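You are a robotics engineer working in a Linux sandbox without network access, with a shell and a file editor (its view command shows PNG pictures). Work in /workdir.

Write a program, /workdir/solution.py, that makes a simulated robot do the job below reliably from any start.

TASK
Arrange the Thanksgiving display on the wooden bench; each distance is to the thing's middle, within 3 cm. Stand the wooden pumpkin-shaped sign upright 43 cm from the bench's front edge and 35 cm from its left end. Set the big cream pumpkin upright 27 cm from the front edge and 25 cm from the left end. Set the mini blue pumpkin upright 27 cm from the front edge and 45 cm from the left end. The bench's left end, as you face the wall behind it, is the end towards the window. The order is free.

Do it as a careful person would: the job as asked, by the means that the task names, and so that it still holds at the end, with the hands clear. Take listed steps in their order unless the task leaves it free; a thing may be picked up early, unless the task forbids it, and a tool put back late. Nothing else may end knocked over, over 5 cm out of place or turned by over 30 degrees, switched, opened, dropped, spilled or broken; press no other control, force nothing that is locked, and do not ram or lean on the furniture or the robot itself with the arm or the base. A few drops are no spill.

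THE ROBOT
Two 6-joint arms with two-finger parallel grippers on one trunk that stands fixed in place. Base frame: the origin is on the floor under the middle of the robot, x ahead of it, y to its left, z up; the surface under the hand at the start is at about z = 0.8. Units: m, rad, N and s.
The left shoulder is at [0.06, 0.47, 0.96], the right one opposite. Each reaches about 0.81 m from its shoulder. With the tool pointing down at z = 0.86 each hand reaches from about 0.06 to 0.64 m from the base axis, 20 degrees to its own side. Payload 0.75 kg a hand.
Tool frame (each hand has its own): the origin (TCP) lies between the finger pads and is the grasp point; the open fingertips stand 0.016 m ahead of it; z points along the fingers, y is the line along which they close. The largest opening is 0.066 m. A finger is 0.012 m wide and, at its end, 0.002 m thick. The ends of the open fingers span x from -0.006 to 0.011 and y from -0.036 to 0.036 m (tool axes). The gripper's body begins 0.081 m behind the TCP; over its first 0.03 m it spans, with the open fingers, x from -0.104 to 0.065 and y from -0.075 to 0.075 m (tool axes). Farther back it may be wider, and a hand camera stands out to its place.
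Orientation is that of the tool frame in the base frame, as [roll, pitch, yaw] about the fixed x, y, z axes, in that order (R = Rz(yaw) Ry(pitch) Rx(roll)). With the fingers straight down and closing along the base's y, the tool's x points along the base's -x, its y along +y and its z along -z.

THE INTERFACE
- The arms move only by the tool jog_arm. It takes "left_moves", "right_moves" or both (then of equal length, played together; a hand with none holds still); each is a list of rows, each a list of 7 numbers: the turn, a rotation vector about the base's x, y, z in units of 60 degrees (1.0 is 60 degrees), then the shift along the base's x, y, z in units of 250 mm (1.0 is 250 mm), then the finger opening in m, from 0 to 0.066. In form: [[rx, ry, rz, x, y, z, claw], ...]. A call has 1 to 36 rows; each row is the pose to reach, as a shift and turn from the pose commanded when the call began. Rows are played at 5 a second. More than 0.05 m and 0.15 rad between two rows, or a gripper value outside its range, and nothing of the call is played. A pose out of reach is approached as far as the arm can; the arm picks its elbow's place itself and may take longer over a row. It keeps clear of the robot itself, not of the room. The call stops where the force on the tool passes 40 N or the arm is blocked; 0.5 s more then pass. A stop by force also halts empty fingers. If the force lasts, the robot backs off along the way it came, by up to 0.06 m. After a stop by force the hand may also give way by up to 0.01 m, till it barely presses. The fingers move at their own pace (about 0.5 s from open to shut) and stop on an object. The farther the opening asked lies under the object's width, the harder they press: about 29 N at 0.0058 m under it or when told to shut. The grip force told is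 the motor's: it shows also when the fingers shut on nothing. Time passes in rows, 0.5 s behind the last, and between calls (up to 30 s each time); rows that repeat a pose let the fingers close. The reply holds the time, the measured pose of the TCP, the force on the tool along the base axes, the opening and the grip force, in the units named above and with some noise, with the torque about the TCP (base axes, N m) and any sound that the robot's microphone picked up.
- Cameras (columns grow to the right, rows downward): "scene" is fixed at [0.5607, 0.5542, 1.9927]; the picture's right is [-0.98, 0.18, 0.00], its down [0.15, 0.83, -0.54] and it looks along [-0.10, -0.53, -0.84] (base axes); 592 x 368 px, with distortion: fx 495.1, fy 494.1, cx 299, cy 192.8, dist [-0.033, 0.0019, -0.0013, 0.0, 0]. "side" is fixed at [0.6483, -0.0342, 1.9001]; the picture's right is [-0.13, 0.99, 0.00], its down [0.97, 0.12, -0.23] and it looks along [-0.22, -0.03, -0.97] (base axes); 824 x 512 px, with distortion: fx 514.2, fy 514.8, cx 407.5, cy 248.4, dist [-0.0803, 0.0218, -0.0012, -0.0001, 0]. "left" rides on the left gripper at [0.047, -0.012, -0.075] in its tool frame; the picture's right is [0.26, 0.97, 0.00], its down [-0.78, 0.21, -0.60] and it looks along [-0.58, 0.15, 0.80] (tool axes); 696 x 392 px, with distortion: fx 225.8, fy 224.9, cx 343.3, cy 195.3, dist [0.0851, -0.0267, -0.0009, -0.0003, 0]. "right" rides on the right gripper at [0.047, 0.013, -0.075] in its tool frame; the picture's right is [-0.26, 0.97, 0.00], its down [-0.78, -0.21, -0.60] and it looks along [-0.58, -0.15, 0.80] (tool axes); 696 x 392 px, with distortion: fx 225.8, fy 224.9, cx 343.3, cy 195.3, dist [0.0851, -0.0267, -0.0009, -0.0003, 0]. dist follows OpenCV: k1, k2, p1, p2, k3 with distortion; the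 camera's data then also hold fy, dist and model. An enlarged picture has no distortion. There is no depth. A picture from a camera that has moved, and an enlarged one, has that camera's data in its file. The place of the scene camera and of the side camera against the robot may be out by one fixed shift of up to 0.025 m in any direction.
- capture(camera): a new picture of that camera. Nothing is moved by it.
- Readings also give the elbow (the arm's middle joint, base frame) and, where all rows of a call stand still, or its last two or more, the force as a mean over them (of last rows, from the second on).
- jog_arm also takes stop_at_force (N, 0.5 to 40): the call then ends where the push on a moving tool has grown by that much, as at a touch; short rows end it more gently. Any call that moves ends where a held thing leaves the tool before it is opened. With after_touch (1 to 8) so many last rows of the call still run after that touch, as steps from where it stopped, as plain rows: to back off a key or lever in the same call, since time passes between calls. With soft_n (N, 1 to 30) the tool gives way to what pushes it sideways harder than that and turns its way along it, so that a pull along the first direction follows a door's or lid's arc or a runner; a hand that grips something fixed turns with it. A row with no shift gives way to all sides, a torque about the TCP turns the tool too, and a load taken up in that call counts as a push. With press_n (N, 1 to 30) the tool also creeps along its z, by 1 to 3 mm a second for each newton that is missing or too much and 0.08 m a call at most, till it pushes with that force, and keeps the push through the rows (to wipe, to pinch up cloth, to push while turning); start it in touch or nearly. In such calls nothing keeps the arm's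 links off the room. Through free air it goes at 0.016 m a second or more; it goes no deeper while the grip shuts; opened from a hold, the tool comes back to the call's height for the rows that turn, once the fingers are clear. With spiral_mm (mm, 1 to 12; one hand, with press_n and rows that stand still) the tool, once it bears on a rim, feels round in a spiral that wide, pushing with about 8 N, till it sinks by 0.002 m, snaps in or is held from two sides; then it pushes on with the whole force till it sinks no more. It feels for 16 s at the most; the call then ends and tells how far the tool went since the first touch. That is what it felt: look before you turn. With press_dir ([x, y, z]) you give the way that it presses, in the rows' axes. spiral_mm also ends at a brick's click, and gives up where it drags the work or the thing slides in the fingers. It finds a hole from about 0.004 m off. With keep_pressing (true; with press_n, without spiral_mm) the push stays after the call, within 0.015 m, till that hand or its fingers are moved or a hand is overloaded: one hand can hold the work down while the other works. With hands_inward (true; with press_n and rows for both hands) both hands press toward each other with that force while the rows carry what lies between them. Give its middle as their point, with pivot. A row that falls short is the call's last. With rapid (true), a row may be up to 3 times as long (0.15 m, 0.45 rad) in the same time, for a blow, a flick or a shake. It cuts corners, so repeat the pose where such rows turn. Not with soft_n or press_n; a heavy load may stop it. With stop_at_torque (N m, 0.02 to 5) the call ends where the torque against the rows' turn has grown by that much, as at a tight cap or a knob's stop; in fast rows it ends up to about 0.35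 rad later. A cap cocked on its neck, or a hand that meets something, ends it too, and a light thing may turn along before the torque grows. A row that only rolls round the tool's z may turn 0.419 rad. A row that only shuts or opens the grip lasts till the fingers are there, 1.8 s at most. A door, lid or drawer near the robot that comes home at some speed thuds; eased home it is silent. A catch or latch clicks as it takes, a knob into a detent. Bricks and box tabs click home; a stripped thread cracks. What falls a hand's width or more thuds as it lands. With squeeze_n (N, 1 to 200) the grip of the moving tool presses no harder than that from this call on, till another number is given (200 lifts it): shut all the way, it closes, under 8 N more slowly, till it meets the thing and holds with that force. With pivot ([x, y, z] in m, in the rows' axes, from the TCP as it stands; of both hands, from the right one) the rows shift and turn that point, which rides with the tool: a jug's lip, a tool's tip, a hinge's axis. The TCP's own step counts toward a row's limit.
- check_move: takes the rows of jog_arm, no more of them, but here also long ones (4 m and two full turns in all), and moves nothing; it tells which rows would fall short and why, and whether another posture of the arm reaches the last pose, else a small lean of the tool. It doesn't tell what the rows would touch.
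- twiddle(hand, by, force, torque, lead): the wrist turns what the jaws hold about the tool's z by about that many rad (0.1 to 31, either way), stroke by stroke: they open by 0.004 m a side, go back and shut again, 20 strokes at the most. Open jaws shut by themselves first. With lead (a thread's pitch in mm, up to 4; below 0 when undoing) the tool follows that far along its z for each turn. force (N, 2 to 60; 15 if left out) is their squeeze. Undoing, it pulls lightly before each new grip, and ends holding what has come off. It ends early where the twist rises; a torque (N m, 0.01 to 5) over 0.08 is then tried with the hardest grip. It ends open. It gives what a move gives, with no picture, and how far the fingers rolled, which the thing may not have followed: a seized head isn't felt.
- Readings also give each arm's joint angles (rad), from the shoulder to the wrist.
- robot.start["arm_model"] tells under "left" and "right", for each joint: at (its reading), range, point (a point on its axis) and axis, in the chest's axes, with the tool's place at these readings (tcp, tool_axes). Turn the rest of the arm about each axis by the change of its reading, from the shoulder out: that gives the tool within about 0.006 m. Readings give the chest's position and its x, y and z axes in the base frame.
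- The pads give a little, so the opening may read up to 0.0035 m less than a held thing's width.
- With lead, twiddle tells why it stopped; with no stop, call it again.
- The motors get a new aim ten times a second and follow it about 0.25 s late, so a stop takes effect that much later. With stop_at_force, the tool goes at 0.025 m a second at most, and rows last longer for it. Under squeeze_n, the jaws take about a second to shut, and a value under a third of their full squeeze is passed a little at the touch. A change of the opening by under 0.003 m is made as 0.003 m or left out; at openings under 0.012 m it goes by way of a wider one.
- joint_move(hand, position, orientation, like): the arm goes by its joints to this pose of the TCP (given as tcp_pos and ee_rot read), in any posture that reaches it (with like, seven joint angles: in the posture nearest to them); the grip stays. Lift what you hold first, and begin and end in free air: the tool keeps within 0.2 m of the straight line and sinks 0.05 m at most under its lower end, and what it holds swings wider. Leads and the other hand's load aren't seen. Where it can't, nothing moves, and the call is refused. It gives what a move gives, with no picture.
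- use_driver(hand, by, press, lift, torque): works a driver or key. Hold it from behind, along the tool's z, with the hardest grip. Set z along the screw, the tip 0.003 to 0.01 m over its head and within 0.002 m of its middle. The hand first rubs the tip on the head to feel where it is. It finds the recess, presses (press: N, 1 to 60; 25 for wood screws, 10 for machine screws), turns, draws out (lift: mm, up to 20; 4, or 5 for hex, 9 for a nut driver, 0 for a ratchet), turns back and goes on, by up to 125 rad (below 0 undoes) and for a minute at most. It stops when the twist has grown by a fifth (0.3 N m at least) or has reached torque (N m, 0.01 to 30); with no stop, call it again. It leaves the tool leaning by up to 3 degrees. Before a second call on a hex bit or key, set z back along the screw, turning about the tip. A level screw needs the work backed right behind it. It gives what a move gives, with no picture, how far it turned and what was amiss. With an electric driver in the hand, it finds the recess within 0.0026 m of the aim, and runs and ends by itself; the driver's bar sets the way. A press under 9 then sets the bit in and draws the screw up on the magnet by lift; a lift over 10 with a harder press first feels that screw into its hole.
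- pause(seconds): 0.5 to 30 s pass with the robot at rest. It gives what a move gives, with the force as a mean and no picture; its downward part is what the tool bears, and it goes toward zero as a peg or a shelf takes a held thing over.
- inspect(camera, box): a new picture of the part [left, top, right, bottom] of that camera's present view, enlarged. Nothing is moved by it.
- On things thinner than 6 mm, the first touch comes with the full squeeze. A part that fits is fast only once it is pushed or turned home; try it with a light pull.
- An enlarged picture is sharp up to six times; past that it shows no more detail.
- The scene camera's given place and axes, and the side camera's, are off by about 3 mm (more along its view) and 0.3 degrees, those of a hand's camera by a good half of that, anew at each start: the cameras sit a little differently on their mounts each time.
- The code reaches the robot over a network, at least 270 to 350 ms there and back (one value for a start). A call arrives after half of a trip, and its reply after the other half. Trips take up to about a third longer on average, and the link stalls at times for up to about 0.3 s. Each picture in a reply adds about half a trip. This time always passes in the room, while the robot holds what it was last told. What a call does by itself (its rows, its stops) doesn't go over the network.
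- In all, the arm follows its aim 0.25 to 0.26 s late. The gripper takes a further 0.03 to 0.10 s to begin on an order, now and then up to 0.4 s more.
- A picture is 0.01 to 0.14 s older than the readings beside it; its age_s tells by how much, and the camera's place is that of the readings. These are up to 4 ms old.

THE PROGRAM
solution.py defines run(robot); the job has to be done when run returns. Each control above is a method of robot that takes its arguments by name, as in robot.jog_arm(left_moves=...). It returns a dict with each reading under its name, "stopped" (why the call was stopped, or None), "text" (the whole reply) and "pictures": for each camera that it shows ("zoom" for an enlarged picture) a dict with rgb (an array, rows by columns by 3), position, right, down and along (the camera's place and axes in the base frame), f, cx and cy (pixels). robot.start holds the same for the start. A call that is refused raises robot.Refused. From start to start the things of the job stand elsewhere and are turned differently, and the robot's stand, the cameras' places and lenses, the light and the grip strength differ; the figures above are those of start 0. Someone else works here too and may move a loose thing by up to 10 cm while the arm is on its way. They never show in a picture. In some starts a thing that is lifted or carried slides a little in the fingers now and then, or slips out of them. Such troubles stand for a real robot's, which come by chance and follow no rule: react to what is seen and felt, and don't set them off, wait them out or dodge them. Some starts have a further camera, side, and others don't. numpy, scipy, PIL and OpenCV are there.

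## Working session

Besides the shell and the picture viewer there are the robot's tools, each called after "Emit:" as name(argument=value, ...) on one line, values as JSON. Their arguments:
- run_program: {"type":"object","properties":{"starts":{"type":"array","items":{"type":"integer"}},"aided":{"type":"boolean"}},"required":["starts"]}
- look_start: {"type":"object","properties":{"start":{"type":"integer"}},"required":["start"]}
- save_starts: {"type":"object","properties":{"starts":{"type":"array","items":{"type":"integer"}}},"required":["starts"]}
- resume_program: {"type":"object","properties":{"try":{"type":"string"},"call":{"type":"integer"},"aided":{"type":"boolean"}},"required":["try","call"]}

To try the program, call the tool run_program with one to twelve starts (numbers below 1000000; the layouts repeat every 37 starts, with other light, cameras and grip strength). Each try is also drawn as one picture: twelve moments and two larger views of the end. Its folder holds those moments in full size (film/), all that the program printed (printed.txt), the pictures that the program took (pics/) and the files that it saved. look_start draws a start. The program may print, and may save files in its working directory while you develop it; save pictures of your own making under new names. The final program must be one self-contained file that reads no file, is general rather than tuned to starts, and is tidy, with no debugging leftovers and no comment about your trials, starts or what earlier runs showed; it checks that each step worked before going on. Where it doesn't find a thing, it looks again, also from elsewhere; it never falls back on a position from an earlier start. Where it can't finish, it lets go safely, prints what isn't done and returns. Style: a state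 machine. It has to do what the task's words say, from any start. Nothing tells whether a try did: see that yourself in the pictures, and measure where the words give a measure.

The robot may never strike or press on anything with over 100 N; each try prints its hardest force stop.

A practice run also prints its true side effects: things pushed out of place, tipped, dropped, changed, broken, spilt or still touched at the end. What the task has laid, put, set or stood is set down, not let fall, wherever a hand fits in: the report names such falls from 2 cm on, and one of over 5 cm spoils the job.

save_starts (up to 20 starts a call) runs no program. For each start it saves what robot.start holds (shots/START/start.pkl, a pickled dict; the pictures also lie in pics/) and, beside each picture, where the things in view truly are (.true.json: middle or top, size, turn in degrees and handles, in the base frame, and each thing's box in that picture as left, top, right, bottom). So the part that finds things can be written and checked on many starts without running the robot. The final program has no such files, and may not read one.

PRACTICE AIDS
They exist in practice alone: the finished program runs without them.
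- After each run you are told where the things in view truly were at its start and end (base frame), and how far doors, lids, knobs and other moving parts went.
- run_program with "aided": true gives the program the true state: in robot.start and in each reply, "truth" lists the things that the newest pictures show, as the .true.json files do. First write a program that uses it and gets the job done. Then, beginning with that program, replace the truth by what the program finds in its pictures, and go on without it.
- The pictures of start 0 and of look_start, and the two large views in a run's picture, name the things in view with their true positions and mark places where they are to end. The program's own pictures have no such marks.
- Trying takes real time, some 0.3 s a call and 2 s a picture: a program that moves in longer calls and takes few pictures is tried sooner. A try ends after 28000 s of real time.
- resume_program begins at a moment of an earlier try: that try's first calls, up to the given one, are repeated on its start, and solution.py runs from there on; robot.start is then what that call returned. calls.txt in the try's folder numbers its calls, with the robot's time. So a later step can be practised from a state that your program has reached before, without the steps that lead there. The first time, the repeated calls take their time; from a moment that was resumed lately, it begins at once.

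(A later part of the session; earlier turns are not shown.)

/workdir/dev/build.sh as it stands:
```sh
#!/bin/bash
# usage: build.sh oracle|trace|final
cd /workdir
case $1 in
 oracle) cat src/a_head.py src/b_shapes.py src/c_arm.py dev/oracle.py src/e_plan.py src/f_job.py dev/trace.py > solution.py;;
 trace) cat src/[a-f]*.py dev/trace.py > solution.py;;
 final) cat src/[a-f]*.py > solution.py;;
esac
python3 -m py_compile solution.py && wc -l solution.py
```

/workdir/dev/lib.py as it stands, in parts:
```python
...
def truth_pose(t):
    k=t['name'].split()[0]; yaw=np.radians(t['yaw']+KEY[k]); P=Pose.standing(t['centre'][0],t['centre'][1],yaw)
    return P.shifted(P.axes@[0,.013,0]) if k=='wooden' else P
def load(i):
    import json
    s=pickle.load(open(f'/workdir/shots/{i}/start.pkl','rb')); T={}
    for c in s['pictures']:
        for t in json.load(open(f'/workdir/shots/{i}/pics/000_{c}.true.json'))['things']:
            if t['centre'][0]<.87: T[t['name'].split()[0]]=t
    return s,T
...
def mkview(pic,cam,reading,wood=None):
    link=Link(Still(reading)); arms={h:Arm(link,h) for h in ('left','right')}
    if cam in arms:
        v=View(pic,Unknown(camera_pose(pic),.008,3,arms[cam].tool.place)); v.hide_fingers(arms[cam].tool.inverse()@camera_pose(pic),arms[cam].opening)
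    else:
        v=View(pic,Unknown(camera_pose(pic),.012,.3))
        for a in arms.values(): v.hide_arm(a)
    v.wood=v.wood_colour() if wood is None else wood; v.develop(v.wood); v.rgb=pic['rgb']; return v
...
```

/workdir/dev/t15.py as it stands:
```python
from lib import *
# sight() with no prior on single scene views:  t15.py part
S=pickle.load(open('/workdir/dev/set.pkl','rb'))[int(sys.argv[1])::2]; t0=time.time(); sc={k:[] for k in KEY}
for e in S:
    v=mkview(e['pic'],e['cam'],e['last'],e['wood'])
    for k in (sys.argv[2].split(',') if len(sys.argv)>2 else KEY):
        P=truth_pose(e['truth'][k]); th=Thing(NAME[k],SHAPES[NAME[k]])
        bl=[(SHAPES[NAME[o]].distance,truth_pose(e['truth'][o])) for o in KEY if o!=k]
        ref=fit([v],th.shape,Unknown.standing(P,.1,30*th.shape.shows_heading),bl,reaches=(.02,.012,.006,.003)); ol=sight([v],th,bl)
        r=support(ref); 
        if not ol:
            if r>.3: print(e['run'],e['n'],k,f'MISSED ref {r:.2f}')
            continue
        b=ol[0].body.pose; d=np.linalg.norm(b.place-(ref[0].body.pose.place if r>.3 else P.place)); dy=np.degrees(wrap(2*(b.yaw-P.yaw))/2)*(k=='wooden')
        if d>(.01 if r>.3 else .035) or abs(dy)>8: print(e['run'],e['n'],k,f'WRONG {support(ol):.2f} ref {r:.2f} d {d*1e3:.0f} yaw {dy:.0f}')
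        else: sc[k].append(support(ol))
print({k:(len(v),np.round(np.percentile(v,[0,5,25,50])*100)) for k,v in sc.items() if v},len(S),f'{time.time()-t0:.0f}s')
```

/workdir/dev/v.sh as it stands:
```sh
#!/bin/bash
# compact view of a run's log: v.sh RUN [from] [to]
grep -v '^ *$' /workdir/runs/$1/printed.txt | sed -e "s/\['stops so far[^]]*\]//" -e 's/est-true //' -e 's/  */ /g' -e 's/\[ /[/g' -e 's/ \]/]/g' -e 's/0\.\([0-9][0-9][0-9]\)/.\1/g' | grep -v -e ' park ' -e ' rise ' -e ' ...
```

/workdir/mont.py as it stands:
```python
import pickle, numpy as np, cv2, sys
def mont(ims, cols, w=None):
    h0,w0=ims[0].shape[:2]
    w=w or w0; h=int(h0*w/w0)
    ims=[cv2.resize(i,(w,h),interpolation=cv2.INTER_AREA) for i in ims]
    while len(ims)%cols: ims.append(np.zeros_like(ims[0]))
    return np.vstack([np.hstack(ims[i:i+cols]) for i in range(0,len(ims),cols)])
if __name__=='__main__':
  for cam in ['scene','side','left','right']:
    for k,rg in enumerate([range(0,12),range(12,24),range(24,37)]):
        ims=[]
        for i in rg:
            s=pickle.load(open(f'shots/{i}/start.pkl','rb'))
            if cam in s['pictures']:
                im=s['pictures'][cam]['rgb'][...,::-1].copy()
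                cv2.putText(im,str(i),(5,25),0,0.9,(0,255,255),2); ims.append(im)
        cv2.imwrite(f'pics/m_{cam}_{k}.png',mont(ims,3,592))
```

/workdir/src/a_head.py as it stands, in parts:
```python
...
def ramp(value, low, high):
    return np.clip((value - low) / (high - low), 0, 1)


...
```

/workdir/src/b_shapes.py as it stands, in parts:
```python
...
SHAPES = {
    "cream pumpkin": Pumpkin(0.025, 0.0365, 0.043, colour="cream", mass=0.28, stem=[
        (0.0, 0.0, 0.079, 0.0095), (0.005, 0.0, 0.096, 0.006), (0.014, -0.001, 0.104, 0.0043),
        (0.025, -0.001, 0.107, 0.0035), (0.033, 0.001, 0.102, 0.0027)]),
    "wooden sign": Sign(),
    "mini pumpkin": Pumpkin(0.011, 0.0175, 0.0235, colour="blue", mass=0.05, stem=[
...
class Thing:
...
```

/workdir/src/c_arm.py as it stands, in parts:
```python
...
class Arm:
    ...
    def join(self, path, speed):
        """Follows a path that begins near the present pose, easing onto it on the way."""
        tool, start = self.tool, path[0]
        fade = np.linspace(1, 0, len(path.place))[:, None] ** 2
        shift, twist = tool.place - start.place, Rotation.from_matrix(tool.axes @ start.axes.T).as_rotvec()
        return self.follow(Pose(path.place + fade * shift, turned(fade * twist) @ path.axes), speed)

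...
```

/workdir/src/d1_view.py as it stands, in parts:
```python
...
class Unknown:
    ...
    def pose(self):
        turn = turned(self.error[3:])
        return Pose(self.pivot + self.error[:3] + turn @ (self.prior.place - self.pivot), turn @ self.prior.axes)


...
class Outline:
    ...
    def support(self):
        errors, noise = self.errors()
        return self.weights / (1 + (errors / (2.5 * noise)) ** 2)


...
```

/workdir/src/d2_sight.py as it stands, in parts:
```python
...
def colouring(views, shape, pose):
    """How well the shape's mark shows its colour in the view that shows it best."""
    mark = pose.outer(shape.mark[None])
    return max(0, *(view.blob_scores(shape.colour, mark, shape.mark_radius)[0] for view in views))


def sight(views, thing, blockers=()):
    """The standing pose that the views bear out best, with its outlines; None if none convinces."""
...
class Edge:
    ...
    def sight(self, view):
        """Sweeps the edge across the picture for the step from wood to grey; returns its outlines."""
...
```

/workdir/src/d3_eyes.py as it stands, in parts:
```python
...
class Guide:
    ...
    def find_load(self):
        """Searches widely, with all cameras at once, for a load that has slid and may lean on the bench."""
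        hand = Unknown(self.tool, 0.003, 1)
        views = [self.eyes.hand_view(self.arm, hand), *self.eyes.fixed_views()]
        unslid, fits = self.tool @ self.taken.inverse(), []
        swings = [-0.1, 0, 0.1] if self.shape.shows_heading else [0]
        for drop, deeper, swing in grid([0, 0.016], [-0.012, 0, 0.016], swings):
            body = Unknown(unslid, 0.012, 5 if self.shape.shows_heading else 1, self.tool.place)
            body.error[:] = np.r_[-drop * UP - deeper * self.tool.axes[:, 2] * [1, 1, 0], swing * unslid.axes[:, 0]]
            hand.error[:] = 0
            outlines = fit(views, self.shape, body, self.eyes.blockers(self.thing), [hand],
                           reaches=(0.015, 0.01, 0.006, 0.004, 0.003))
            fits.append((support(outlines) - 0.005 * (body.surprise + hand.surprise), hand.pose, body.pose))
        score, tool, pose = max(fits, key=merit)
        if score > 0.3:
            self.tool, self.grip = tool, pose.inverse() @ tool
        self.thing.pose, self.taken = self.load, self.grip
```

```bash
cd /workdir; python3 - <<'E'
def sub(f,a,b):
    s=open(f).read(); assert s.count(a)==1,(f,a,s.count(a)); open(f,'w').write(s.replace(a,b))
sub('src/d3_eyes.py',"""            fits.append((support(outlines) - 0.005 * (body.surprise + hand.surprise), hand.pose, body.pose))
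""","""            doubt = 0.005 * (body.surprise + hand.surprise) + ramp(body.pose.tilt, 0.17, 0.4)
            fits.append((support(outlines) - doubt, hand.pose, body.pose))
""")
E
cd dev; (python3 t15.py 0 > /tmp/a & python3 t15.py 1 > /tmp/b; wait); cat /tmp/a /tmp/b; python3 t18.py wooden 023_start3007 024_start3100;  python3 t18.py cream 024_start310[5-7] 022; cd ..; dev/build.sh trace
```

```text
{'cream': (97, array([31., 33., 40., 45.])), 'mini': (82, array([39., 57., 70., 72.])), 'wooden': (97, array([45., 51., 54., 58.]))} 97 76s
017_start7 265 mini MISSED ref 0.38
022_start3013 232 wooden WRONG 0.49 ref 0.56 d 33 yaw 30
{'cream': (96, array([31., 33., 39., 43.])), 'mini': (83, array([42., 57., 69., 72.])), 'wooden': (95, array([48., 51., 54., 58.]))} 96 74s
023_start3007 r  1(1)/1 5(1)/1 1(1)/1 1(0)/0 1(0)/0
023_start3007 l  4(3)/5 4(2)/3 3(2)/3 2(2)/3 3(2)/3 1(2)/1 1(3)/1 1(0)/0 1(1)/0
024_start3100 r  1(1)/1 0(0)/1 1(1)/1 0(0)/0 0(0)/0
024_start3100 l  2(1)/1 7(2)/7 7(7)/7!
1 14 rms find xy,z,tilt | look [4.54 2.15 1.21 3.39 0.75 1.  ] max [6.36 5.82 3.94 6.95 1.24 2.04]
2 8 rms find xy,z,tilt | look [1.05 1.25 0.63 8.06 6.34 1.85] max [ 1.97  1.8   1.46 22.56 17.14  5.12]
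0.77s
022_start3010 l  1(1)/0 0(0)/0 0(0)/1 0(0)/1 0(0)/2 0(0)/2 0(0)/2 1(1)/2 0(0)/1
022_start3010 l  0(0)/1 0(0)/0 0(0)/0
022_start3019 l  0(0)/0 0(0)/5
022_start3019 l  0(0)/6 0(0)/6 0(0)/6 0(0)/6 1(0)/5 1(1)/4
024_start3105 r  0(0)/1 0(0)/0 0(0)/0 0(0)/1 0(0)/1
024_start3105 l  1(1)/0 0(0)/1 0(0)/1 0(0)/1 0(0)/1 0(0)/1 1(1)/0
024_start3106 l  0(0)/1 0(0)/2 0(0)/2 0(0)/2 0(0)/3 1(1)/2
024_start3107 l  0(0)/0
024_start3107 l  0(0)/1 0(0)/2 0(0)/2 0(0)/2 0(0)/2 1(1)/1
1 20 rms find xy,z,tilt | look [4.56 0.93 3.18 4.95 1.11 3.22] max [ 9.55  1.59  5.89 10.98  2.28  5.91]
2 25 rms find xy,z,tilt | look [1.03 3.31 1.22 1.02 3.2  1.23] max [2.16 6.33 2.68 2.24 6.3  2.77]
0.23s
1550 solution.py
```

Emit:
run_program(starts=[3100,3201,3202,3203,3204,3205], aided=true)

```text
start 3100: the program ran to its end; ended at 1438 s after 669 calls; force stops 0; side effects: thankful sign tipped; thankful sign was dropped, not set down; picture: runs/025_start3100/film.png
truly, at the start (base frame, m): wooden pumpkin sign middle [0.541, -0.201, 0.922], turned 0.0 degrees; decorating bench middle [0.666, -0.64, 0.4], turned 0.0 degrees; cream pumpkin middle [0.271, -0.007, 0.856], turned 33.0 degrees; mini pumpkin middle [0.304, -0.166, 0.83], turned 106.0 degrees; left bench drawer middle [0.407, -0.027, 0.669], slid to 0.0 (shut 0.0, open 0.36)
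truly, at the end (base frame, m): wooden pumpkin sign middle [0.473, -0.28, 0.822], turned -17.0 degrees; decorating bench middle [0.666, -0.64, 0.4], turned 0.0 degrees; cream pumpkin middle [0.469, 0.123, 0.856], turned 50.0 degrees; mini pumpkin middle [0.473, -0.074, 0.83], turned 143.0 degrees
truly, parts that move: left bench drawer slides from 0 (shut) to 360 (open) mm: 0 at the start, 0 to 0 on the way, 0 at the end
                                                                                                                                                                                                                                                                                                                                                                                                                                                                                                                                                                                                                                                                                                                                                                                                                                                                                                                                                                                                                                                                                                                                                                                                                                                                                                                                                                                                                                                                                                                                                                                                                                                                                                                                                                                                                                                                                                                                                                                                                                                  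                                                                                                                                                                                                                                                                                                                                                                                                                                                                      
END cream [-1  3] t0 wooden [-157 -300] t81 mini [3 6] t0 tries [2, 16, 2]

start 3201: the program ran to its end; ended at 727 s after 389 calls; force stops 0; side effects: none; picture: runs/025_start3201/film.png
truly, at the start (base frame, m): wooden pumpkin sign middle [0.602, -0.142, 0.922], turned 0.0 degrees; decorating bench middle [0.666, -0.69, 0.4], turned 0.0 degrees; cream pumpkin middle [0.352, 0.053, 0.856], turned -89.0 degrees; mini pumpkin middle [0.362, -0.097, 0.83], turned 36.0 degrees
truly, at the end (base frame, m): wooden pumpkin sign middle [0.627, -0.035, 0.922], turned 14.0 degrees; decorating bench middle [0.666, -0.69, 0.4], turned 0.0 degrees; cream pumpkin middle [0.458, 0.072, 0.856], turned -4.0 degrees; mini pumpkin middle [0.466, -0.127, 0.83], turned 32.0 degrees
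                                                                                                                                                                                                                                                                                                                                                                                                                                                                                                                                                                                                                                                                                                                                                                                                                                                                                                                                                                                                                                                                                                                                                                                                                                                                                                                                                                                                                                                                                                                                                                                                                                                                                                                                                                                                                                                                                                                                                                                                                                                                                                                                                                                                                                                                                                                                                                                                                                                                                                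                          
END cream [-12   2] t0 wooden [-3 -5] t1 mini [-4  3] t0 tries [4, 5, 1]

start 3202: the program ran to its end; ended at 3118 s after 1437 calls; force stops 0; side effects: thankful sign tipped; picture: runs/025_start3202/film.png
truly, at the start (base frame, m): wooden pumpkin sign middle [0.576, -0.188, 0.922], turned 0.0 degrees; decorating bench middle [0.666, -0.64, 0.4], turned 0.0 degrees; cream pumpkin middle [0.298, -0.004, 0.856], turned 93.0 degrees; mini pumpkin middle [0.293, -0.19, 0.83], turned 65.0 degrees; tall foam gourd middle [0.35, -1.0, 0.869], turned 0.0 degrees; left bench drawer middle [0.407, -0.027, 0.669], slid to 0.0 (shut 0.0, open 0.36)
truly, at the end (base frame, m): wooden pumpkin sign middle [0.492, -0.269, 0.822], turned -13.0 degrees; decorating bench middle [0.666, -0.64, 0.4], turned 0.0 degrees; cream pumpkin middle [0.47, 0.118, 0.856], turned 86.0 degrees; mini pumpkin middle [0.346, 0.01, 0.83], turned -169.0 degrees
truly, parts that move: left bench drawer slides from 0 (shut) to 360 (open) mm: 0 at the start, 0 to 0 on the way, 0 at the end
                                                                                                                                                                                                                                                                                                                                                                                                                                                                                                                                                                                                                                                                                                                                                                                                                                                                                                                                                                                                                                                                                                                                                                                                                                                                                                           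                                                                                                                                                                                                                                                                                                                                                                                                                                                                                                                                                                                                                                                                                                                                                                                                                                                                                                                                                                                                                                                                                                                                                                                                      
END cream [ 0 -2] t0 wooden [-138 -289] t81 mini [-124   90] t0 tries [3, 16, 16]

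start 3203: the program ran to its end; ended at 666 s after 391 calls; force stops 0; side effects: none; picture: runs/025_start3203/film.png
truly, at the start (base frame, m): wooden pumpkin sign middle [0.542, -0.26, 0.922], turned 0.0 degrees; decorating bench middle [0.666, -0.64, 0.4], turned 0.0 degrees; cream pumpkin middle [0.328, -0.087, 0.856], turned 59.0 degrees; mini pumpkin middle [0.34, -0.272, 0.83], turned 105.0 degrees; tall foam gourd middle [0.35, -1.0, 0.869], turned 0.0 degrees
truly, at the end (base frame, m): wooden pumpkin sign middle [0.627, 0.018, 0.922], turned 25.0 degrees; decorating bench middle [0.666, -0.64, 0.4], turned 0.0 degrees; cream pumpkin middle [0.468, 0.122, 0.856], turned 66.0 degrees; mini pumpkin middle [0.469, -0.081, 0.83], turned 116.0 degrees
                                                                                                                                                                                                                                                                                                                                                                                                                                                                                                                                                                                                                                                                                                                                                                                                                                                                                                                                                                                                                                                                                                                                                                                                                                                                                                                                                                                                                                                                                                                                                                                                                                                       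                                                                                                                                                                                                                                                                                                                                                                                                                                                                                                                                                                                                                                                                                                                                                                                                                                                                     
END cream [-2  2] t0 wooden [-3 -2] t1 mini [-1 -1] t0 tries [1, 5, 2]

start 3204: the program ran to its end; ended at 569 s after 351 calls; force stops 0; side effects: none; picture: runs/025_start3204/film.png
truly, at the start (base frame, m): wooden pumpkin sign middle [0.583, -0.153, 0.922], turned 0.0 degrees; decorating bench middle [0.666, -0.64, 0.4], turned 0.0 degrees; cream pumpkin middle [0.372, 0.023, 0.856], turned -175.0 degrees; mini pumpkin middle [0.374, -0.162, 0.83], turned -72.0 degrees; tall foam gourd middle [0.35, -1.0, 0.869], turned 0.0 degrees
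truly, at the end (base frame, m): wooden pumpkin sign middle [0.621, 0.01, 0.922], turned 15.0 degrees; decorating bench middle [0.666, -0.64, 0.4], turned 0.0 degrees; cream pumpkin middle [0.469, 0.12, 0.856], turned -167.0 degrees; mini pumpkin middle [0.471, -0.082, 0.83], turned -72.0 degrees
                                                                                                                                                                                                                                                                                                                                                                                                                                                                                                                                                                                                                                                                                                                                                                                                                                                                                                                                                                                                                                                                                                                                                                                                                                                                                                                                                                                                                                                                                                                                                                                                                                                                                                                                                                                                                                                                                                                                                                                                                                                                                                                                                                                    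                                                                                                                                                                                                                                                                                                                                      
END cream [-1  0] t0 wooden [ -9 -10] t1 mini [ 1 -2] t0 tries [1, 5, 1]

start 3205: the program ran to its end; ended at 1489 s after 674 calls; force stops 0; side effects: thankful sign tipped; picture: runs/025_start3205/film.png
truly, at the start (base frame, m): wooden pumpkin sign middle [0.612, -0.244, 0.922], turned 0.0 degrees; decorating bench middle [0.666, -0.64, 0.4], turned 0.0 degrees; cream pumpkin middle [0.352, -0.084, 0.856], turned -64.0 degrees; mini pumpkin middle [0.339, -0.231, 0.83], turned 151.0 degrees; left bench drawer middle [0.407, -0.027, 0.669], slid to 0.0 (shut 0.0, open 0.36)
truly, at the end (base frame, m): wooden pumpkin sign middle [0.571, -0.359, 0.822], turned -10.0 degrees; decorating bench middle [0.666, -0.64, 0.4], turned 0.0 degrees; cream pumpkin middle [0.469, 0.119, 0.856], turned -3.0 degrees; mini pumpkin middle [0.472, -0.08, 0.83], turned 156.0 degrees
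truly, parts that move: left bench drawer slides from 0 (shut) to 360 (open) mm: 0 at the start, 0 to 0 on the way, 0 at the end
                                                                                                                                                                                                                                                                                                                                                                                                                                                                                                                                                                                                                                                                                                                                                                                                                                                                                                                                                                                                                                                                                                                                                                                                                                                                                                                                                                                                                                                                                                                                                                                                                                                                                                                                                                                                                                                                                                                                                                                                                                                                                                                                                                                                                                                                                                                                                               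                                                                                                                                                         
END cream [-1 -1] t0 wooden [ -59 -379] t81 mini [2 0] t0 tries [4, 16, 1]
```

```bash
cd /workdir; for s in 3100 3202 3205; do echo == $s; dev/v.sh 025_start$s 1 3000 | grep -v -e ahead -e align -e approach -e search| awk '/INJECT/{p=16} p>0{print; p--} /t[6-9][0-9]\]/{exit}' | sed -e 's/stopped in row \([0-9]*\).*held thing left[^[]*/SLIP\1 /' | grep -v -e '^ look' -e '^ study' | cut -c1-150 | tail -32; done
```

```text
== 3100
INJECT rows 3+2 of 10 claw 24.6 move [-2. 34. 6.]
131 234s carry R [.525 -.146 1.051] w14.7 F3 Fz0 [wooden [.535 -.183 .924] y-1 t4]
134 pic side [wooden [.527 -.177 .922] y-15 t2]
 find 0.57 E [9 -10 -6] [1.7 2.5 -2.4] [13 -2 2] yaw 16 z 1/0 tilt 3/2 lean [2.1 -2.6] grip [-1 4 244]
135 237s level R [.525 -.146 1.054] w0.0 F2 Fz-1 SLIP1 
136 241s release R [.525 -.146 1.054] w56.0 F6 Fz-2 
137 245s withdraw R [.449 -.158 1.135] w56.0 F1 Fz1 
PLAN wooden sign right final=False pitch 38 az 7>22 rel 21 D .482 to [0.45 -0.05] yaw 0
158 282s take R [.516 -.151 1.03] w56.0 F6 Fz-2 
159 284s take R [.515 -.151 1.03] w22.0 F8 Fz1 
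160 287s lift R [.515 -.152 1.035] w22.0 F10 Fz-4 [wooden [.526 -.178 .926] y-15 t1]
 load 0.40 0.68 E [11 -11 -8] [3.2 1.6 -4.4] [4 0 -2] yaw 0 z 2/4 tilt 1/1 grip [-10 1 225] slid 1 
164 291s carry R [.514 -.148 1.047] w22.0 F8 Fz-8 [wooden [.526 -.174 .938] y-14 t0]
 load 0.41 0.66 E [11 -11 -8] [3.3 1.8 -4.] [4 0 -2] yaw -0 z 14/16 tilt 1/0 grip [-10 1 225] slid 1 
INJECT rows 2+3 of 9 claw 23.8 move [-17. 24. 0.]
168 295s carry R [.499 -.123 1.058] w0.0 F2 Fz0 SLIP9 [wooden [.511 -.175 .921] y-18 
169 298s release R [.499 -.122 1.058] w56.0 F3 Fz-2 [wooden [.512 -.172 .922] y-18 t1]
170 302s withdraw R [.422 -.132 1.137] w56.0 F3 Fz-1 
PLAN wooden sign right final=False pitch 38 az 17>47 rel 35 D .520 to [.505 0.] yaw 12
191 340s take R [0.5 -.145 1.035] w56.0 F3 Fz1 
192 342s take R [.502 -.147 1.021] w56.0 F3 Fz-2 
193 344s take R [.501 -.145 1.034] w56.0 F2 Fz-2 
194 348s take R [.501 -.145 1.035] w22.4 F3 Fz1 
195 350s lift R [0.5 -.148 1.037] w22.0 F5 Fz-5 [wooden [0.51 -.173 .923] y-18 t3]
 load 0.43 0.66 E [10 -11 -7] [3.8 1.6 -5.2] [4 0 -2] yaw 0 z -0/1 tilt 2/3 grip [-11 3 230] slid 2 
199 354s carry R [.501 -0.14 1.045] w21.3 F8 Fz-8 [wooden [.503 -.167 0.93] y-18 t5]
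 load 0.37 0.66 E [9 -12 -8] [5.2 2.5 -3.7] [4 0 -3] yaw -0 z 7/9 tilt 4/5 grip [-10 3 230] slid 2 
203 358s carry R [.503 -0.14 1.054] w21.3 F7 Fz-7 [wooden [0.51 -.172 0.94] y-19 t2]
INJECT rows 3+3 of 11 claw 23.2 move [-2. 16. -0.]
207 363s carry R [.503 -.124 1.064] w0.0 F8 Fz0 [wooden [.473 -0.28 .822] y-17 t81]
== 3202
INJECT rows 2+1 of 9 claw 23.3 move [-18. 23. 3.]
137 262s carry R [.543 -.148 1.054] w0.0 F13 Fz-5 [wooden [.565 -.183 .922] y0 t1]
138 265s release R [.542 -.148 1.055] w55.7 F11 Fz-4 [wooden [.565 -.193 .921] y-1 t6]
139 270s withdraw R [0.47 -.164 1.114] w55.7 F8 Fz-3 [wooden [.565 -.182 .922] y-1 t1]
PLAN wooden sign right final=False pitch 44 az 23>23 rel 24 D .481 to [.395 -0.1] yaw -1
160 308s take R [.549 -.169 1.018] w21.9 F11 Fz1 [wooden [.564 -.183 .922] y2 t0]
161 311s lift R [.546 -.168 1.024] w21.9 F9 Fz-8 [wooden [0.56 -.181 .928] y2 t1]
 load 0.56 0.66 E [1 -13 2] [3.2 2.3 -2.6] [-3 -9 -1] yaw 1 z 5/6 tilt 0/1 grip [-10 -3 220] slid 1 
165 315s carry R [.549 -.164 1.031] w21.9 F8 Fz-5 [wooden [.561 -.179 .935] y-1 t1]
 load 0.60 0.66 E [-1 -14 2] [4. 1.8 -1.7] [-3 -9 -1] yaw 1 z 12/13 tilt 0/1 grip [-10 -2 221] slid 1 
INJECT rows 1+3 of 9 claw 22.9 move [-22. 21. 1.]
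169 319s carry R [.526 -.142 1.05] w0.0 F11 Fz-4 [wooden [.547 -.185 .922] y-9 t1]
170 322s release R [.526 -.142 1.052] w56.1 F4 Fz-1 [wooden [.549 -.192 .921] y-9 t4]
171 327s withdraw R [0.46 -.162 1.117] w56.1 F12 Fz-6 [wooden [0.55 -.186 .922] y-9 t1]
PLAN wooden sign right final=False pitch 38 az -16>-1 rel -7 D .507 to [0.45 -0.05] yaw 6
192 365s take R [.544 -.169 1.023] w22.1 F6 Fz1 
193 367s lift R [.541 -.168 1.03] w21.6 F6 Fz-6 [wooden [.548 -.179 .927] y-8 t3]
 load 0.52 0.60 E [-2 -15 -2] [1.2 -2.4 1.] [-3 -9 0] yaw 1 z 6/5 tilt 3/3 grip [-6 -4 223] slid 3 
197 371s carry R [.539 -.159 1.034] w21.6 F12 Fz-11 [wooden [.543 -.176 .932] y-8 t1]
 load 0.50 0.62 E [-3 -16 -1] [2. -2.8 1.9] [-3 -8 0] yaw 2 z 10/10 tilt 1/1 grip [-6 -4 223] slid 3 
201 375s carry R [.528 -.136 1.038] w21.6 F10 Fz-5 [wooden [.533 -.153 .936] y-6 t1]
 load 0.52 0.57 E [-4 -16 -1] [2.2 -2.6 1.9] [-3 -8 0] yaw 1 z 14/14 tilt 0/1 grip [-6 -4 223] slid 3 
INJECT rows 0+2 of 8 claw 24.9 move [-15. 20. -0.]
205 379s carry R [.515 -.118 1.049] w0.0 F15 Fz4 [wooden [.518 -.158 .922] y-13 t1]
206 382s release R [.515 -.118 1.05] w55.9 F16 Fz4 [wooden [.492 -.269 .822] y-13 t81]
== 3205
INJECT rows 3+3 of 10 claw 23.9 move [-25. 25. -2.]
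192 358s carry R [.582 -.216 1.047] w0.0 F3 Fz-2 [wooden [.599 -.241 .922] y-5 t1]
193 361s release R [.582 -.217 1.047] w55.7 F3 Fz-2 
194 366s withdraw R [.511 -.239 1.109] w55.7 F4 Fz3 
PLAN wooden sign right final=False pitch 38 az 2>17 rel 7 D .489 to [0.45 -0.05] yaw 10
215 403s take R [.596 -0.24 1.015] w21.8 F7 Fz-1 
216 406s lift R [.594 -.241 1.019] w21.8 F12 Fz-6 [wooden [.597 -.244 .925] y-5 t1]
 load 0.46 0.68 E [4 14 6] [-1.6 -1.4 2.9] [6 2 0] yaw -0 z 3/3 tilt 1/1 grip [-7 0 222] slid 1 
220 410s carry R [.595 -.237 1.03] w21.8 F8 Fz-8 [wooden [0.6 -.238 .937] y-5 t1]
 load 0.48 0.68 E [4 14 7] [-1.8 -1.3 2.9] [5 1 0] yaw 0 z 15/15 tilt 0/1 grip [-7 0 222] slid 1 
INJECT rows 1+2 of 8 claw 25.7 move [-16. 17. -2.]
224 414s carry R [.578 -.219 1.046] w0.0 F10 Fz4 [wooden [.592 -.237 .922] y-9 t1]
225 417s release R [.578 -.219 1.046] w56.3 F9 Fz3 [wooden [.571 -.359 .822] y-10 t81]
```

```bash
cd /workdir; python3 dev/sum.py 025_start3202 | grep -v 'wooden' | cut -c1-170 | head -24; dev/v.sh 025_start3202 1 5000 | grep -v -e ahead -e align -e approach -e search| awk '/PLAN mini/{c++} c>=2&&c<=3' | cut -c1-150 | head -50
```

```text
    cream left fin 63 az -4>-19 rel 170 D 0.510 yaw 171  F6   ENDS@align MOVED AHEADFAIL
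    cream left fin 72 az 0>-10 rel -180 D 0.502 yaw 170 w0 F15   ENDS@lift SLIP
    cream left fin 54 az 11>-4 rel -180 D 0.486 yaw 176 w12 F15  z 13..13 dz -1..2 tilt 2/2 sup 0.53 0.46 slid 1 n7 
    mini right RELAY 63 az -10>5 rel -10 D 0.504 yaw 15 w57 F14  z 7..18 dz -1..0 tilt 1/1 sup 0.64 0.00 slid 4 n8  UNSEEN SEARCH
    mini left RELAY 72 az -25>-25 rel -40 D 0.502 yaw 15 w56 F19  z 10..15 dz 0..1 tilt 1/1 sup 0.62 0.53 slid 1 n4  UNSEEN SEARCH
    mini left RELAY 72 az -25>-25 rel -40 D 0.500 yaw 15 w56 F15  z 8..16 dz 0..1 tilt 0/0 sup 0.63 0.49 slid 1 n4  UNSEEN SEARCH
    mini right RELAY 63 az 15>15 rel 0 D 0.498 yaw 15 w58 F15  z 14..15 dz -1..0 tilt 1/1 sup 0.62 0.42 slid 2 n4  UNSEEN SEARCH
    mini right RELAY 63 az 15>15 rel 0 D 0.498 yaw 15 w57 F14  z 13..14 dz -1..0 tilt 1/1 sup 0.63 0.41 slid 1 n4  UNSEEN SEARCH
    mini right RELAY 63 az 15>15 rel 0 D 0.499 yaw 15 w57 F17  z 15..15 dz -1..0 tilt 0/0 sup 0.61 0.42 slid 1 n3  UNSEEN SEARCH
    mini right RELAY 63 az 15>45 rel 0 D 0.516 yaw 45 w57 F18  z 14..16 dz -2..0 tilt 1/1 sup 0.51 0.33 slid 3 n5  UNSEEN SEARCH
    mini left RELAY 72 az -15>-15 rel -60 D 0.508 yaw 45 w56 F12  z 9..17 dz 1..1 tilt 0/0 sup 0.62 0.46 slid 4 n4  UNSEEN SEARCH
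    mini right RELAY 63 az 15>15 rel -30 D 0.499 yaw 45 w55 F17  z 14..14 dz 0..0 tilt 0/0 sup 0.62 0.41 slid 3 n4  UNSEEN SEARCH
    mini right RELAY 63 az 15>45 rel -30 D 0.516 yaw 75 w55 F14  z 12..15 dz -2..1 tilt 1/1 sup 0.50 0.35 slid 3 n5  UNSEEN SEARCH
    mini left RELAY 72 az -24>-24 rel -100 D 0.501 yaw 76 w58 F17  z 10..16 dz 0..1 tilt 0/0 sup 0.63 0.51 slid 1 n4  UNSEEN SEARCH
    mini right RELAY 63 az 16>16 rel -60 D 0.498 yaw 76 w54 F18  z 14..15 dz 0..1 tilt 1/1 sup 0.62 0.36 slid 1 n4  UNSEEN SEARCH
    mini right RELAY 63 az 16>31 rel -60 D 0.517 yaw 91 w54 F11  z 12..15 dz -1..0 tilt 0/0 sup 0.54 0.38 slid 3 n5  UNSEEN SEARCH
    mini left RELAY 72 az -19>-19 rel -110 D 0.505 yaw 91 w55 F18  z 9..17 dz 1..2 tilt 2/2 sup 0.63 0.46 slid 2 n4  UNSEEN SEARCH
    mini left RELAY 72 az -28>2 rel -120 D 0.499 yaw 122 w56 F14  z 12..15 dz 1..3 tilt 2/2 sup 0.60 0.46 slid 1 n6  UNSEEN SEARCH
    mini left RELAY 72 az -39>-39 rel -160 D 0.493 yaw 121 w54 F20  z 12..15 dz 0..0 tilt 1/0 sup 0.60 0.50 slid 1 n5  UNSEEN SEARCH
PLAN mini pumpkin left final=False pitch 72 az -25>-25 rel -40 D .502 to [0.34 0.05] yaw 15
644 1394s take L [.336 -.007 .834] w55.9 F4 Fz-1 [mini [.342 .006 0.83] y81 t0]
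645 1397s lift L [.335 -.007 .845] w55.9 F4 Fz-3 [mini [.341 .006 .841] y81 t0]
 load 0.63 0.53 E [3 5 -4] [0.7 -0.3 0.2] [-3 -9 1] yaw -96 z 12/11 tilt 0/0 grip [1 1 29] slid 1 
649 1403s carry L [.339 .047 .849] w55.9 F6 Fz-2 [mini [.345 0.06 .845] y82 t1]
 load 0.62 0.56 E [4 6 -5] [0.7 -0.3 0.2] [-3 -9 1] yaw -97 z 16/15 tilt 0/1 grip [1 1 28] slid 1 
653 1406s carry L [.337 .045 .844] w55.9 F8 Fz-1 [mini [.342 .058 0.84] y82 t1]
 load 0.64 0.54 E [4 6 -5] [0.7 -0.3 0.2] [-3 -8 1] yaw -97 z 11/10 tilt 0/1 grip [0 1 28] slid 1 
657 1410s set_down L [.336 .045 .838] w55.9 F2 Fz-1 [mini [.342 .058 .834] y82 t1]
658 1412s set_down L [.337 .045 .834] w55.9 F4 Fz-1 [mini [.343 .058 0.83] y82 t1]
659 1415s set_down L [.338 .044 .833] w55.9 F6 Fz5 
 load 0.62 0.54 E [4 6 -5] [0.7 -0.3 0.2] [-3 -9 0] yaw -97 z 0/0 tilt 1/1 grip [1 1 28] slid 1 
663 1418s set_down L [.337 .045 .833] w55.9 F9 Fz-2 
664 1421s release L [.336 .044 .834] w65.1 F8 Fz-2 
665 1426s withdraw L [.312 .057 .927] w65.1 F14 Fz1 
 look None c [-3 -9 0] yaw 0 | w UNSEEN [30 128 100] yaw 11 | m [-2 -9 0] yaw -97
 look None c [-3 -9 0] yaw 0 | w UNSEEN [30 128 100] yaw 11 | m [-2 -9 0] yaw -97
 look None c [-3 -9 0] yaw 0 | w UNSEEN [30 128 100] yaw 11 | m [-2 -9 0] yaw -97
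 look None c [-3 -9 0] yaw 0 | w UNSEEN [30 128 100] yaw 11 | m [-2 -9 0] yaw -97
 look None c [-3 -9 0] yaw 0 | w [30 128 100] yaw 11 | m [-2 -9 0] yaw -97
 study mini pumpkin 0.40 [-2 -9 0] yaw -97 z 0/0 tilt 0/0
 study mini pumpkin 0.40 [-2 -9 0] yaw -97 z 0/0 tilt 0/0
PLAN mini pumpkin left final=False pitch 72 az -25>-25 rel -40 D .500 to [0.34 0.] yaw 15
696 1506s take L [.338 .045 .835] w55.9 F5 Fz-0 
697 1508s lift L [.337 .045 .845] w55.9 F8 Fz-4 [mini [.342 .058 0.84] y82 t0]
 load 0.64 0.54 E [4 6 -4] [0.7 -0.3 0.2] [-2 -8 1] yaw -97 z 11/10 tilt 0/0 grip [1 0 29] slid 1 
701 1514s carry L [0.34 -.006 .851] w55.9 F2 Fz0 [mini [.345 .007 .846] y81 t0]
 load 0.64 0.56 E [4 5 -4] [0.7 -0.3 0.2] [-3 -9 1] yaw -96 z 17/16 tilt 0/0 grip [1 1 29] slid 1 
705 1518s carry L [.336 -.003 .842] w55.9 F11 Fz-3 [mini [.342 .009 .838] y81 t0]
 load 0.64 0.54 E [3 5 -4] [0.7 -0.2 0.2] [-3 -8 0] yaw -96 z 8/8 tilt 0/0 grip [1 1 29] slid 1 
709 1522s set_down L [.337 -.004 .837] w55.9 F3 Fz-2 [mini [.343 .009 .833] y82 t0]
710 1524s set_down L [.337 -.004 .834] w55.9 F5 Fz2 [mini [.343 .009 0.83] y81 t0]
711 1526s set_down L [.337 -.005 .834] w55.9 F5 Fz4 
 load 0.63 0.49 E [3 5 -5] [0.7 -0.2 0.2] [-3 -9 0] yaw -96 z 0/0 tilt 1/0 grip [1 1 29] slid 1 
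715 1529s set_down L [.336 -.004 .834] w55.9 F3 Fz-2 
716 1533s release L [.336 -.003 .834] w64.9 F3 Fz-2 [mini [.341 0.01 0.83] y82 t0]
717 1537s withdraw L [0.31 .008 .928] w64.9 F15 Fz1 
 look None c [-3 -9 0] yaw 0 | w UNSEEN [30 128 100] yaw 11 | m [-1 -8 0] yaw -97
 look None c [-3 -9 0] yaw 0 | w UNSEEN [30 128 100] yaw 11 | m [-1 -8 0] yaw -97
 look None c [-3 -9 0] yaw 0 | w UNSEEN [30 128 100] yaw 11 | m [-1 -8 0] yaw -97
 look None c [-3 -9 0] yaw 0 | w UNSEEN [30 128 100] yaw 11 | m [-1 -8 0] yaw -97
 look None c [-3 -9 0] yaw 0 | w [30 128 100] yaw 11 | m [-1 -8 0] yaw -97
 study mini pumpkin 0.37 [-1 -8 0] yaw -97 z -0/0 tilt 0/0
 study mini pumpkin 0.37 [-1 -8 0] yaw -97 z -0/0 tilt 0/0
```

```bash
cd /workdir/dev; cat > t20.py <<'E'
from lib import *
# sight of the sign in the search and inspect views, with the last standing pose as prior: t20.py RUN...
for run in sys.argv[1:]:
    L=pickle.load(open(f'/workdir/runs/{run}/log.pkl','rb')); W={}; last=None; out={}; c=0
    for e in L:
        if e['cam'] not in W: W[e['cam']]=mkview(e['pic'],e['cam'],e['last']).wood
        t=e['truth']['wooden']
        if t['tilt']<3: last=truth_pose(t)
        if e['zoom'] or e['tag'] not in('search','survey','inspect') or e['n']<3: continue
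        key=(e['cam'][:2],t['tilt']>20)
        if len(out.setdefault(key,[]))>9: continue
        v=mkview(e['pic'],e['cam'],e['last'],W[e['cam']]); th=Thing('wooden sign',SHAPES['wooden sign'],last); o=sight([v],th)
        out[key].append(f"{support(o):.2f}/{colouring([v],th.shape,o[0].body.pose):.2f}/{sum(len(x.points) for x in o)}" if o else '-')
    for k in sorted(out): print(run,k,' '.join(out[k]))
    del L
E
python3 t20.py 024_start3100 025_start3100 025_start3205 023_start3013
```

```text
024_start3100 ('le', False) - 0.41/0.60/187 - - -
024_start3100 ('le', True) - - - 0.29/0.49/89 - - - 0.33/0.42/52 - -
024_start3100 ('sc', False) 0.58/0.66/182 0.58/0.67/182 0.59/0.66/182 0.58/0.66/182
024_start3100 ('sc', True) 0.26/0.69/120 0.24/0.71/122 0.24/0.73/122 - - - 0.25/0.73/121 0.24/0.74/120 0.24/0.72/121 0.29/0.59/78
024_start3100 ('si', False) 0.39/0.88/74 0.39/0.88/74 0.39/0.87/74 0.39/0.87/126
024_start3100 ('si', True) - - - - - - - - - -
025_start3100 ('le', False) - 0.41/0.60/187 - - -
025_start3100 ('le', True) - - - - - - - - - -
025_start3100 ('ri', True) - - - - -
025_start3100 ('sc', False) 0.58/0.66/182 0.58/0.67/182 0.58/0.67/182 0.58/0.66/182 0.59/0.64/183 0.56/0.66/182
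025_start3100 ('sc', True) 0.33/0.00/182 0.34/0.00/182 0.33/0.00/182 0.33/0.00/182 0.33/0.00/182 0.34/0.00/182 0.33/0.00/182 0.33/0.00/182 0.34/0.00/182 0.33/0.00/182
025_start3100 ('si', False) 0.39/0.88/74 0.39/0.88/74 0.37/0.89/74 0.41/0.88/74 0.57/0.90/82 0.57/0.91/82
025_start3100 ('si', True) - - - - - - - - - -
025_start3205 ('le', False) - 0.52/0.50/187 - - 0.35/0.00/22
025_start3205 ('le', True) - - - - 0.55/0.00/25 - - - - 0.35/0.00/22
025_start3205 ('sc', False) 0.54/0.67/183 0.48/0.65/183 0.53/0.70/183 0.54/0.66/183 0.50/0.64/183 0.53/0.71/183 0.52/0.66/183
025_start3205 ('sc', True) 0.34/0.00/184 0.33/0.00/184 0.33/0.00/184 0.33/0.00/184 0.33/0.00/184 0.34/0.00/184 0.33/0.00/184 0.33/0.00/184 0.33/0.00/184 0.34/0.00/184
025_start3205 ('si', False) 0.60/0.83/115 0.60/0.83/115 0.61/0.83/115 0.59/0.83/115 0.60/0.84/115 0.60/0.82/115 0.60/0.81/115
025_start3205 ('si', True) - - - - - - 0.24/0.70/115 0.25/0.71/115 - -
023_start3013 ('le', False) - 0.50/0.57/185 - - - - 0.50/0.60/185 - - -
023_start3013 ('sc', False) 0.57/0.67/183 0.56/0.66/183 0.58/0.67/183 0.56/0.67/183 0.59/0.66/183 0.58/0.65/117 0.59/0.70/78 0.57/0.71/78
```

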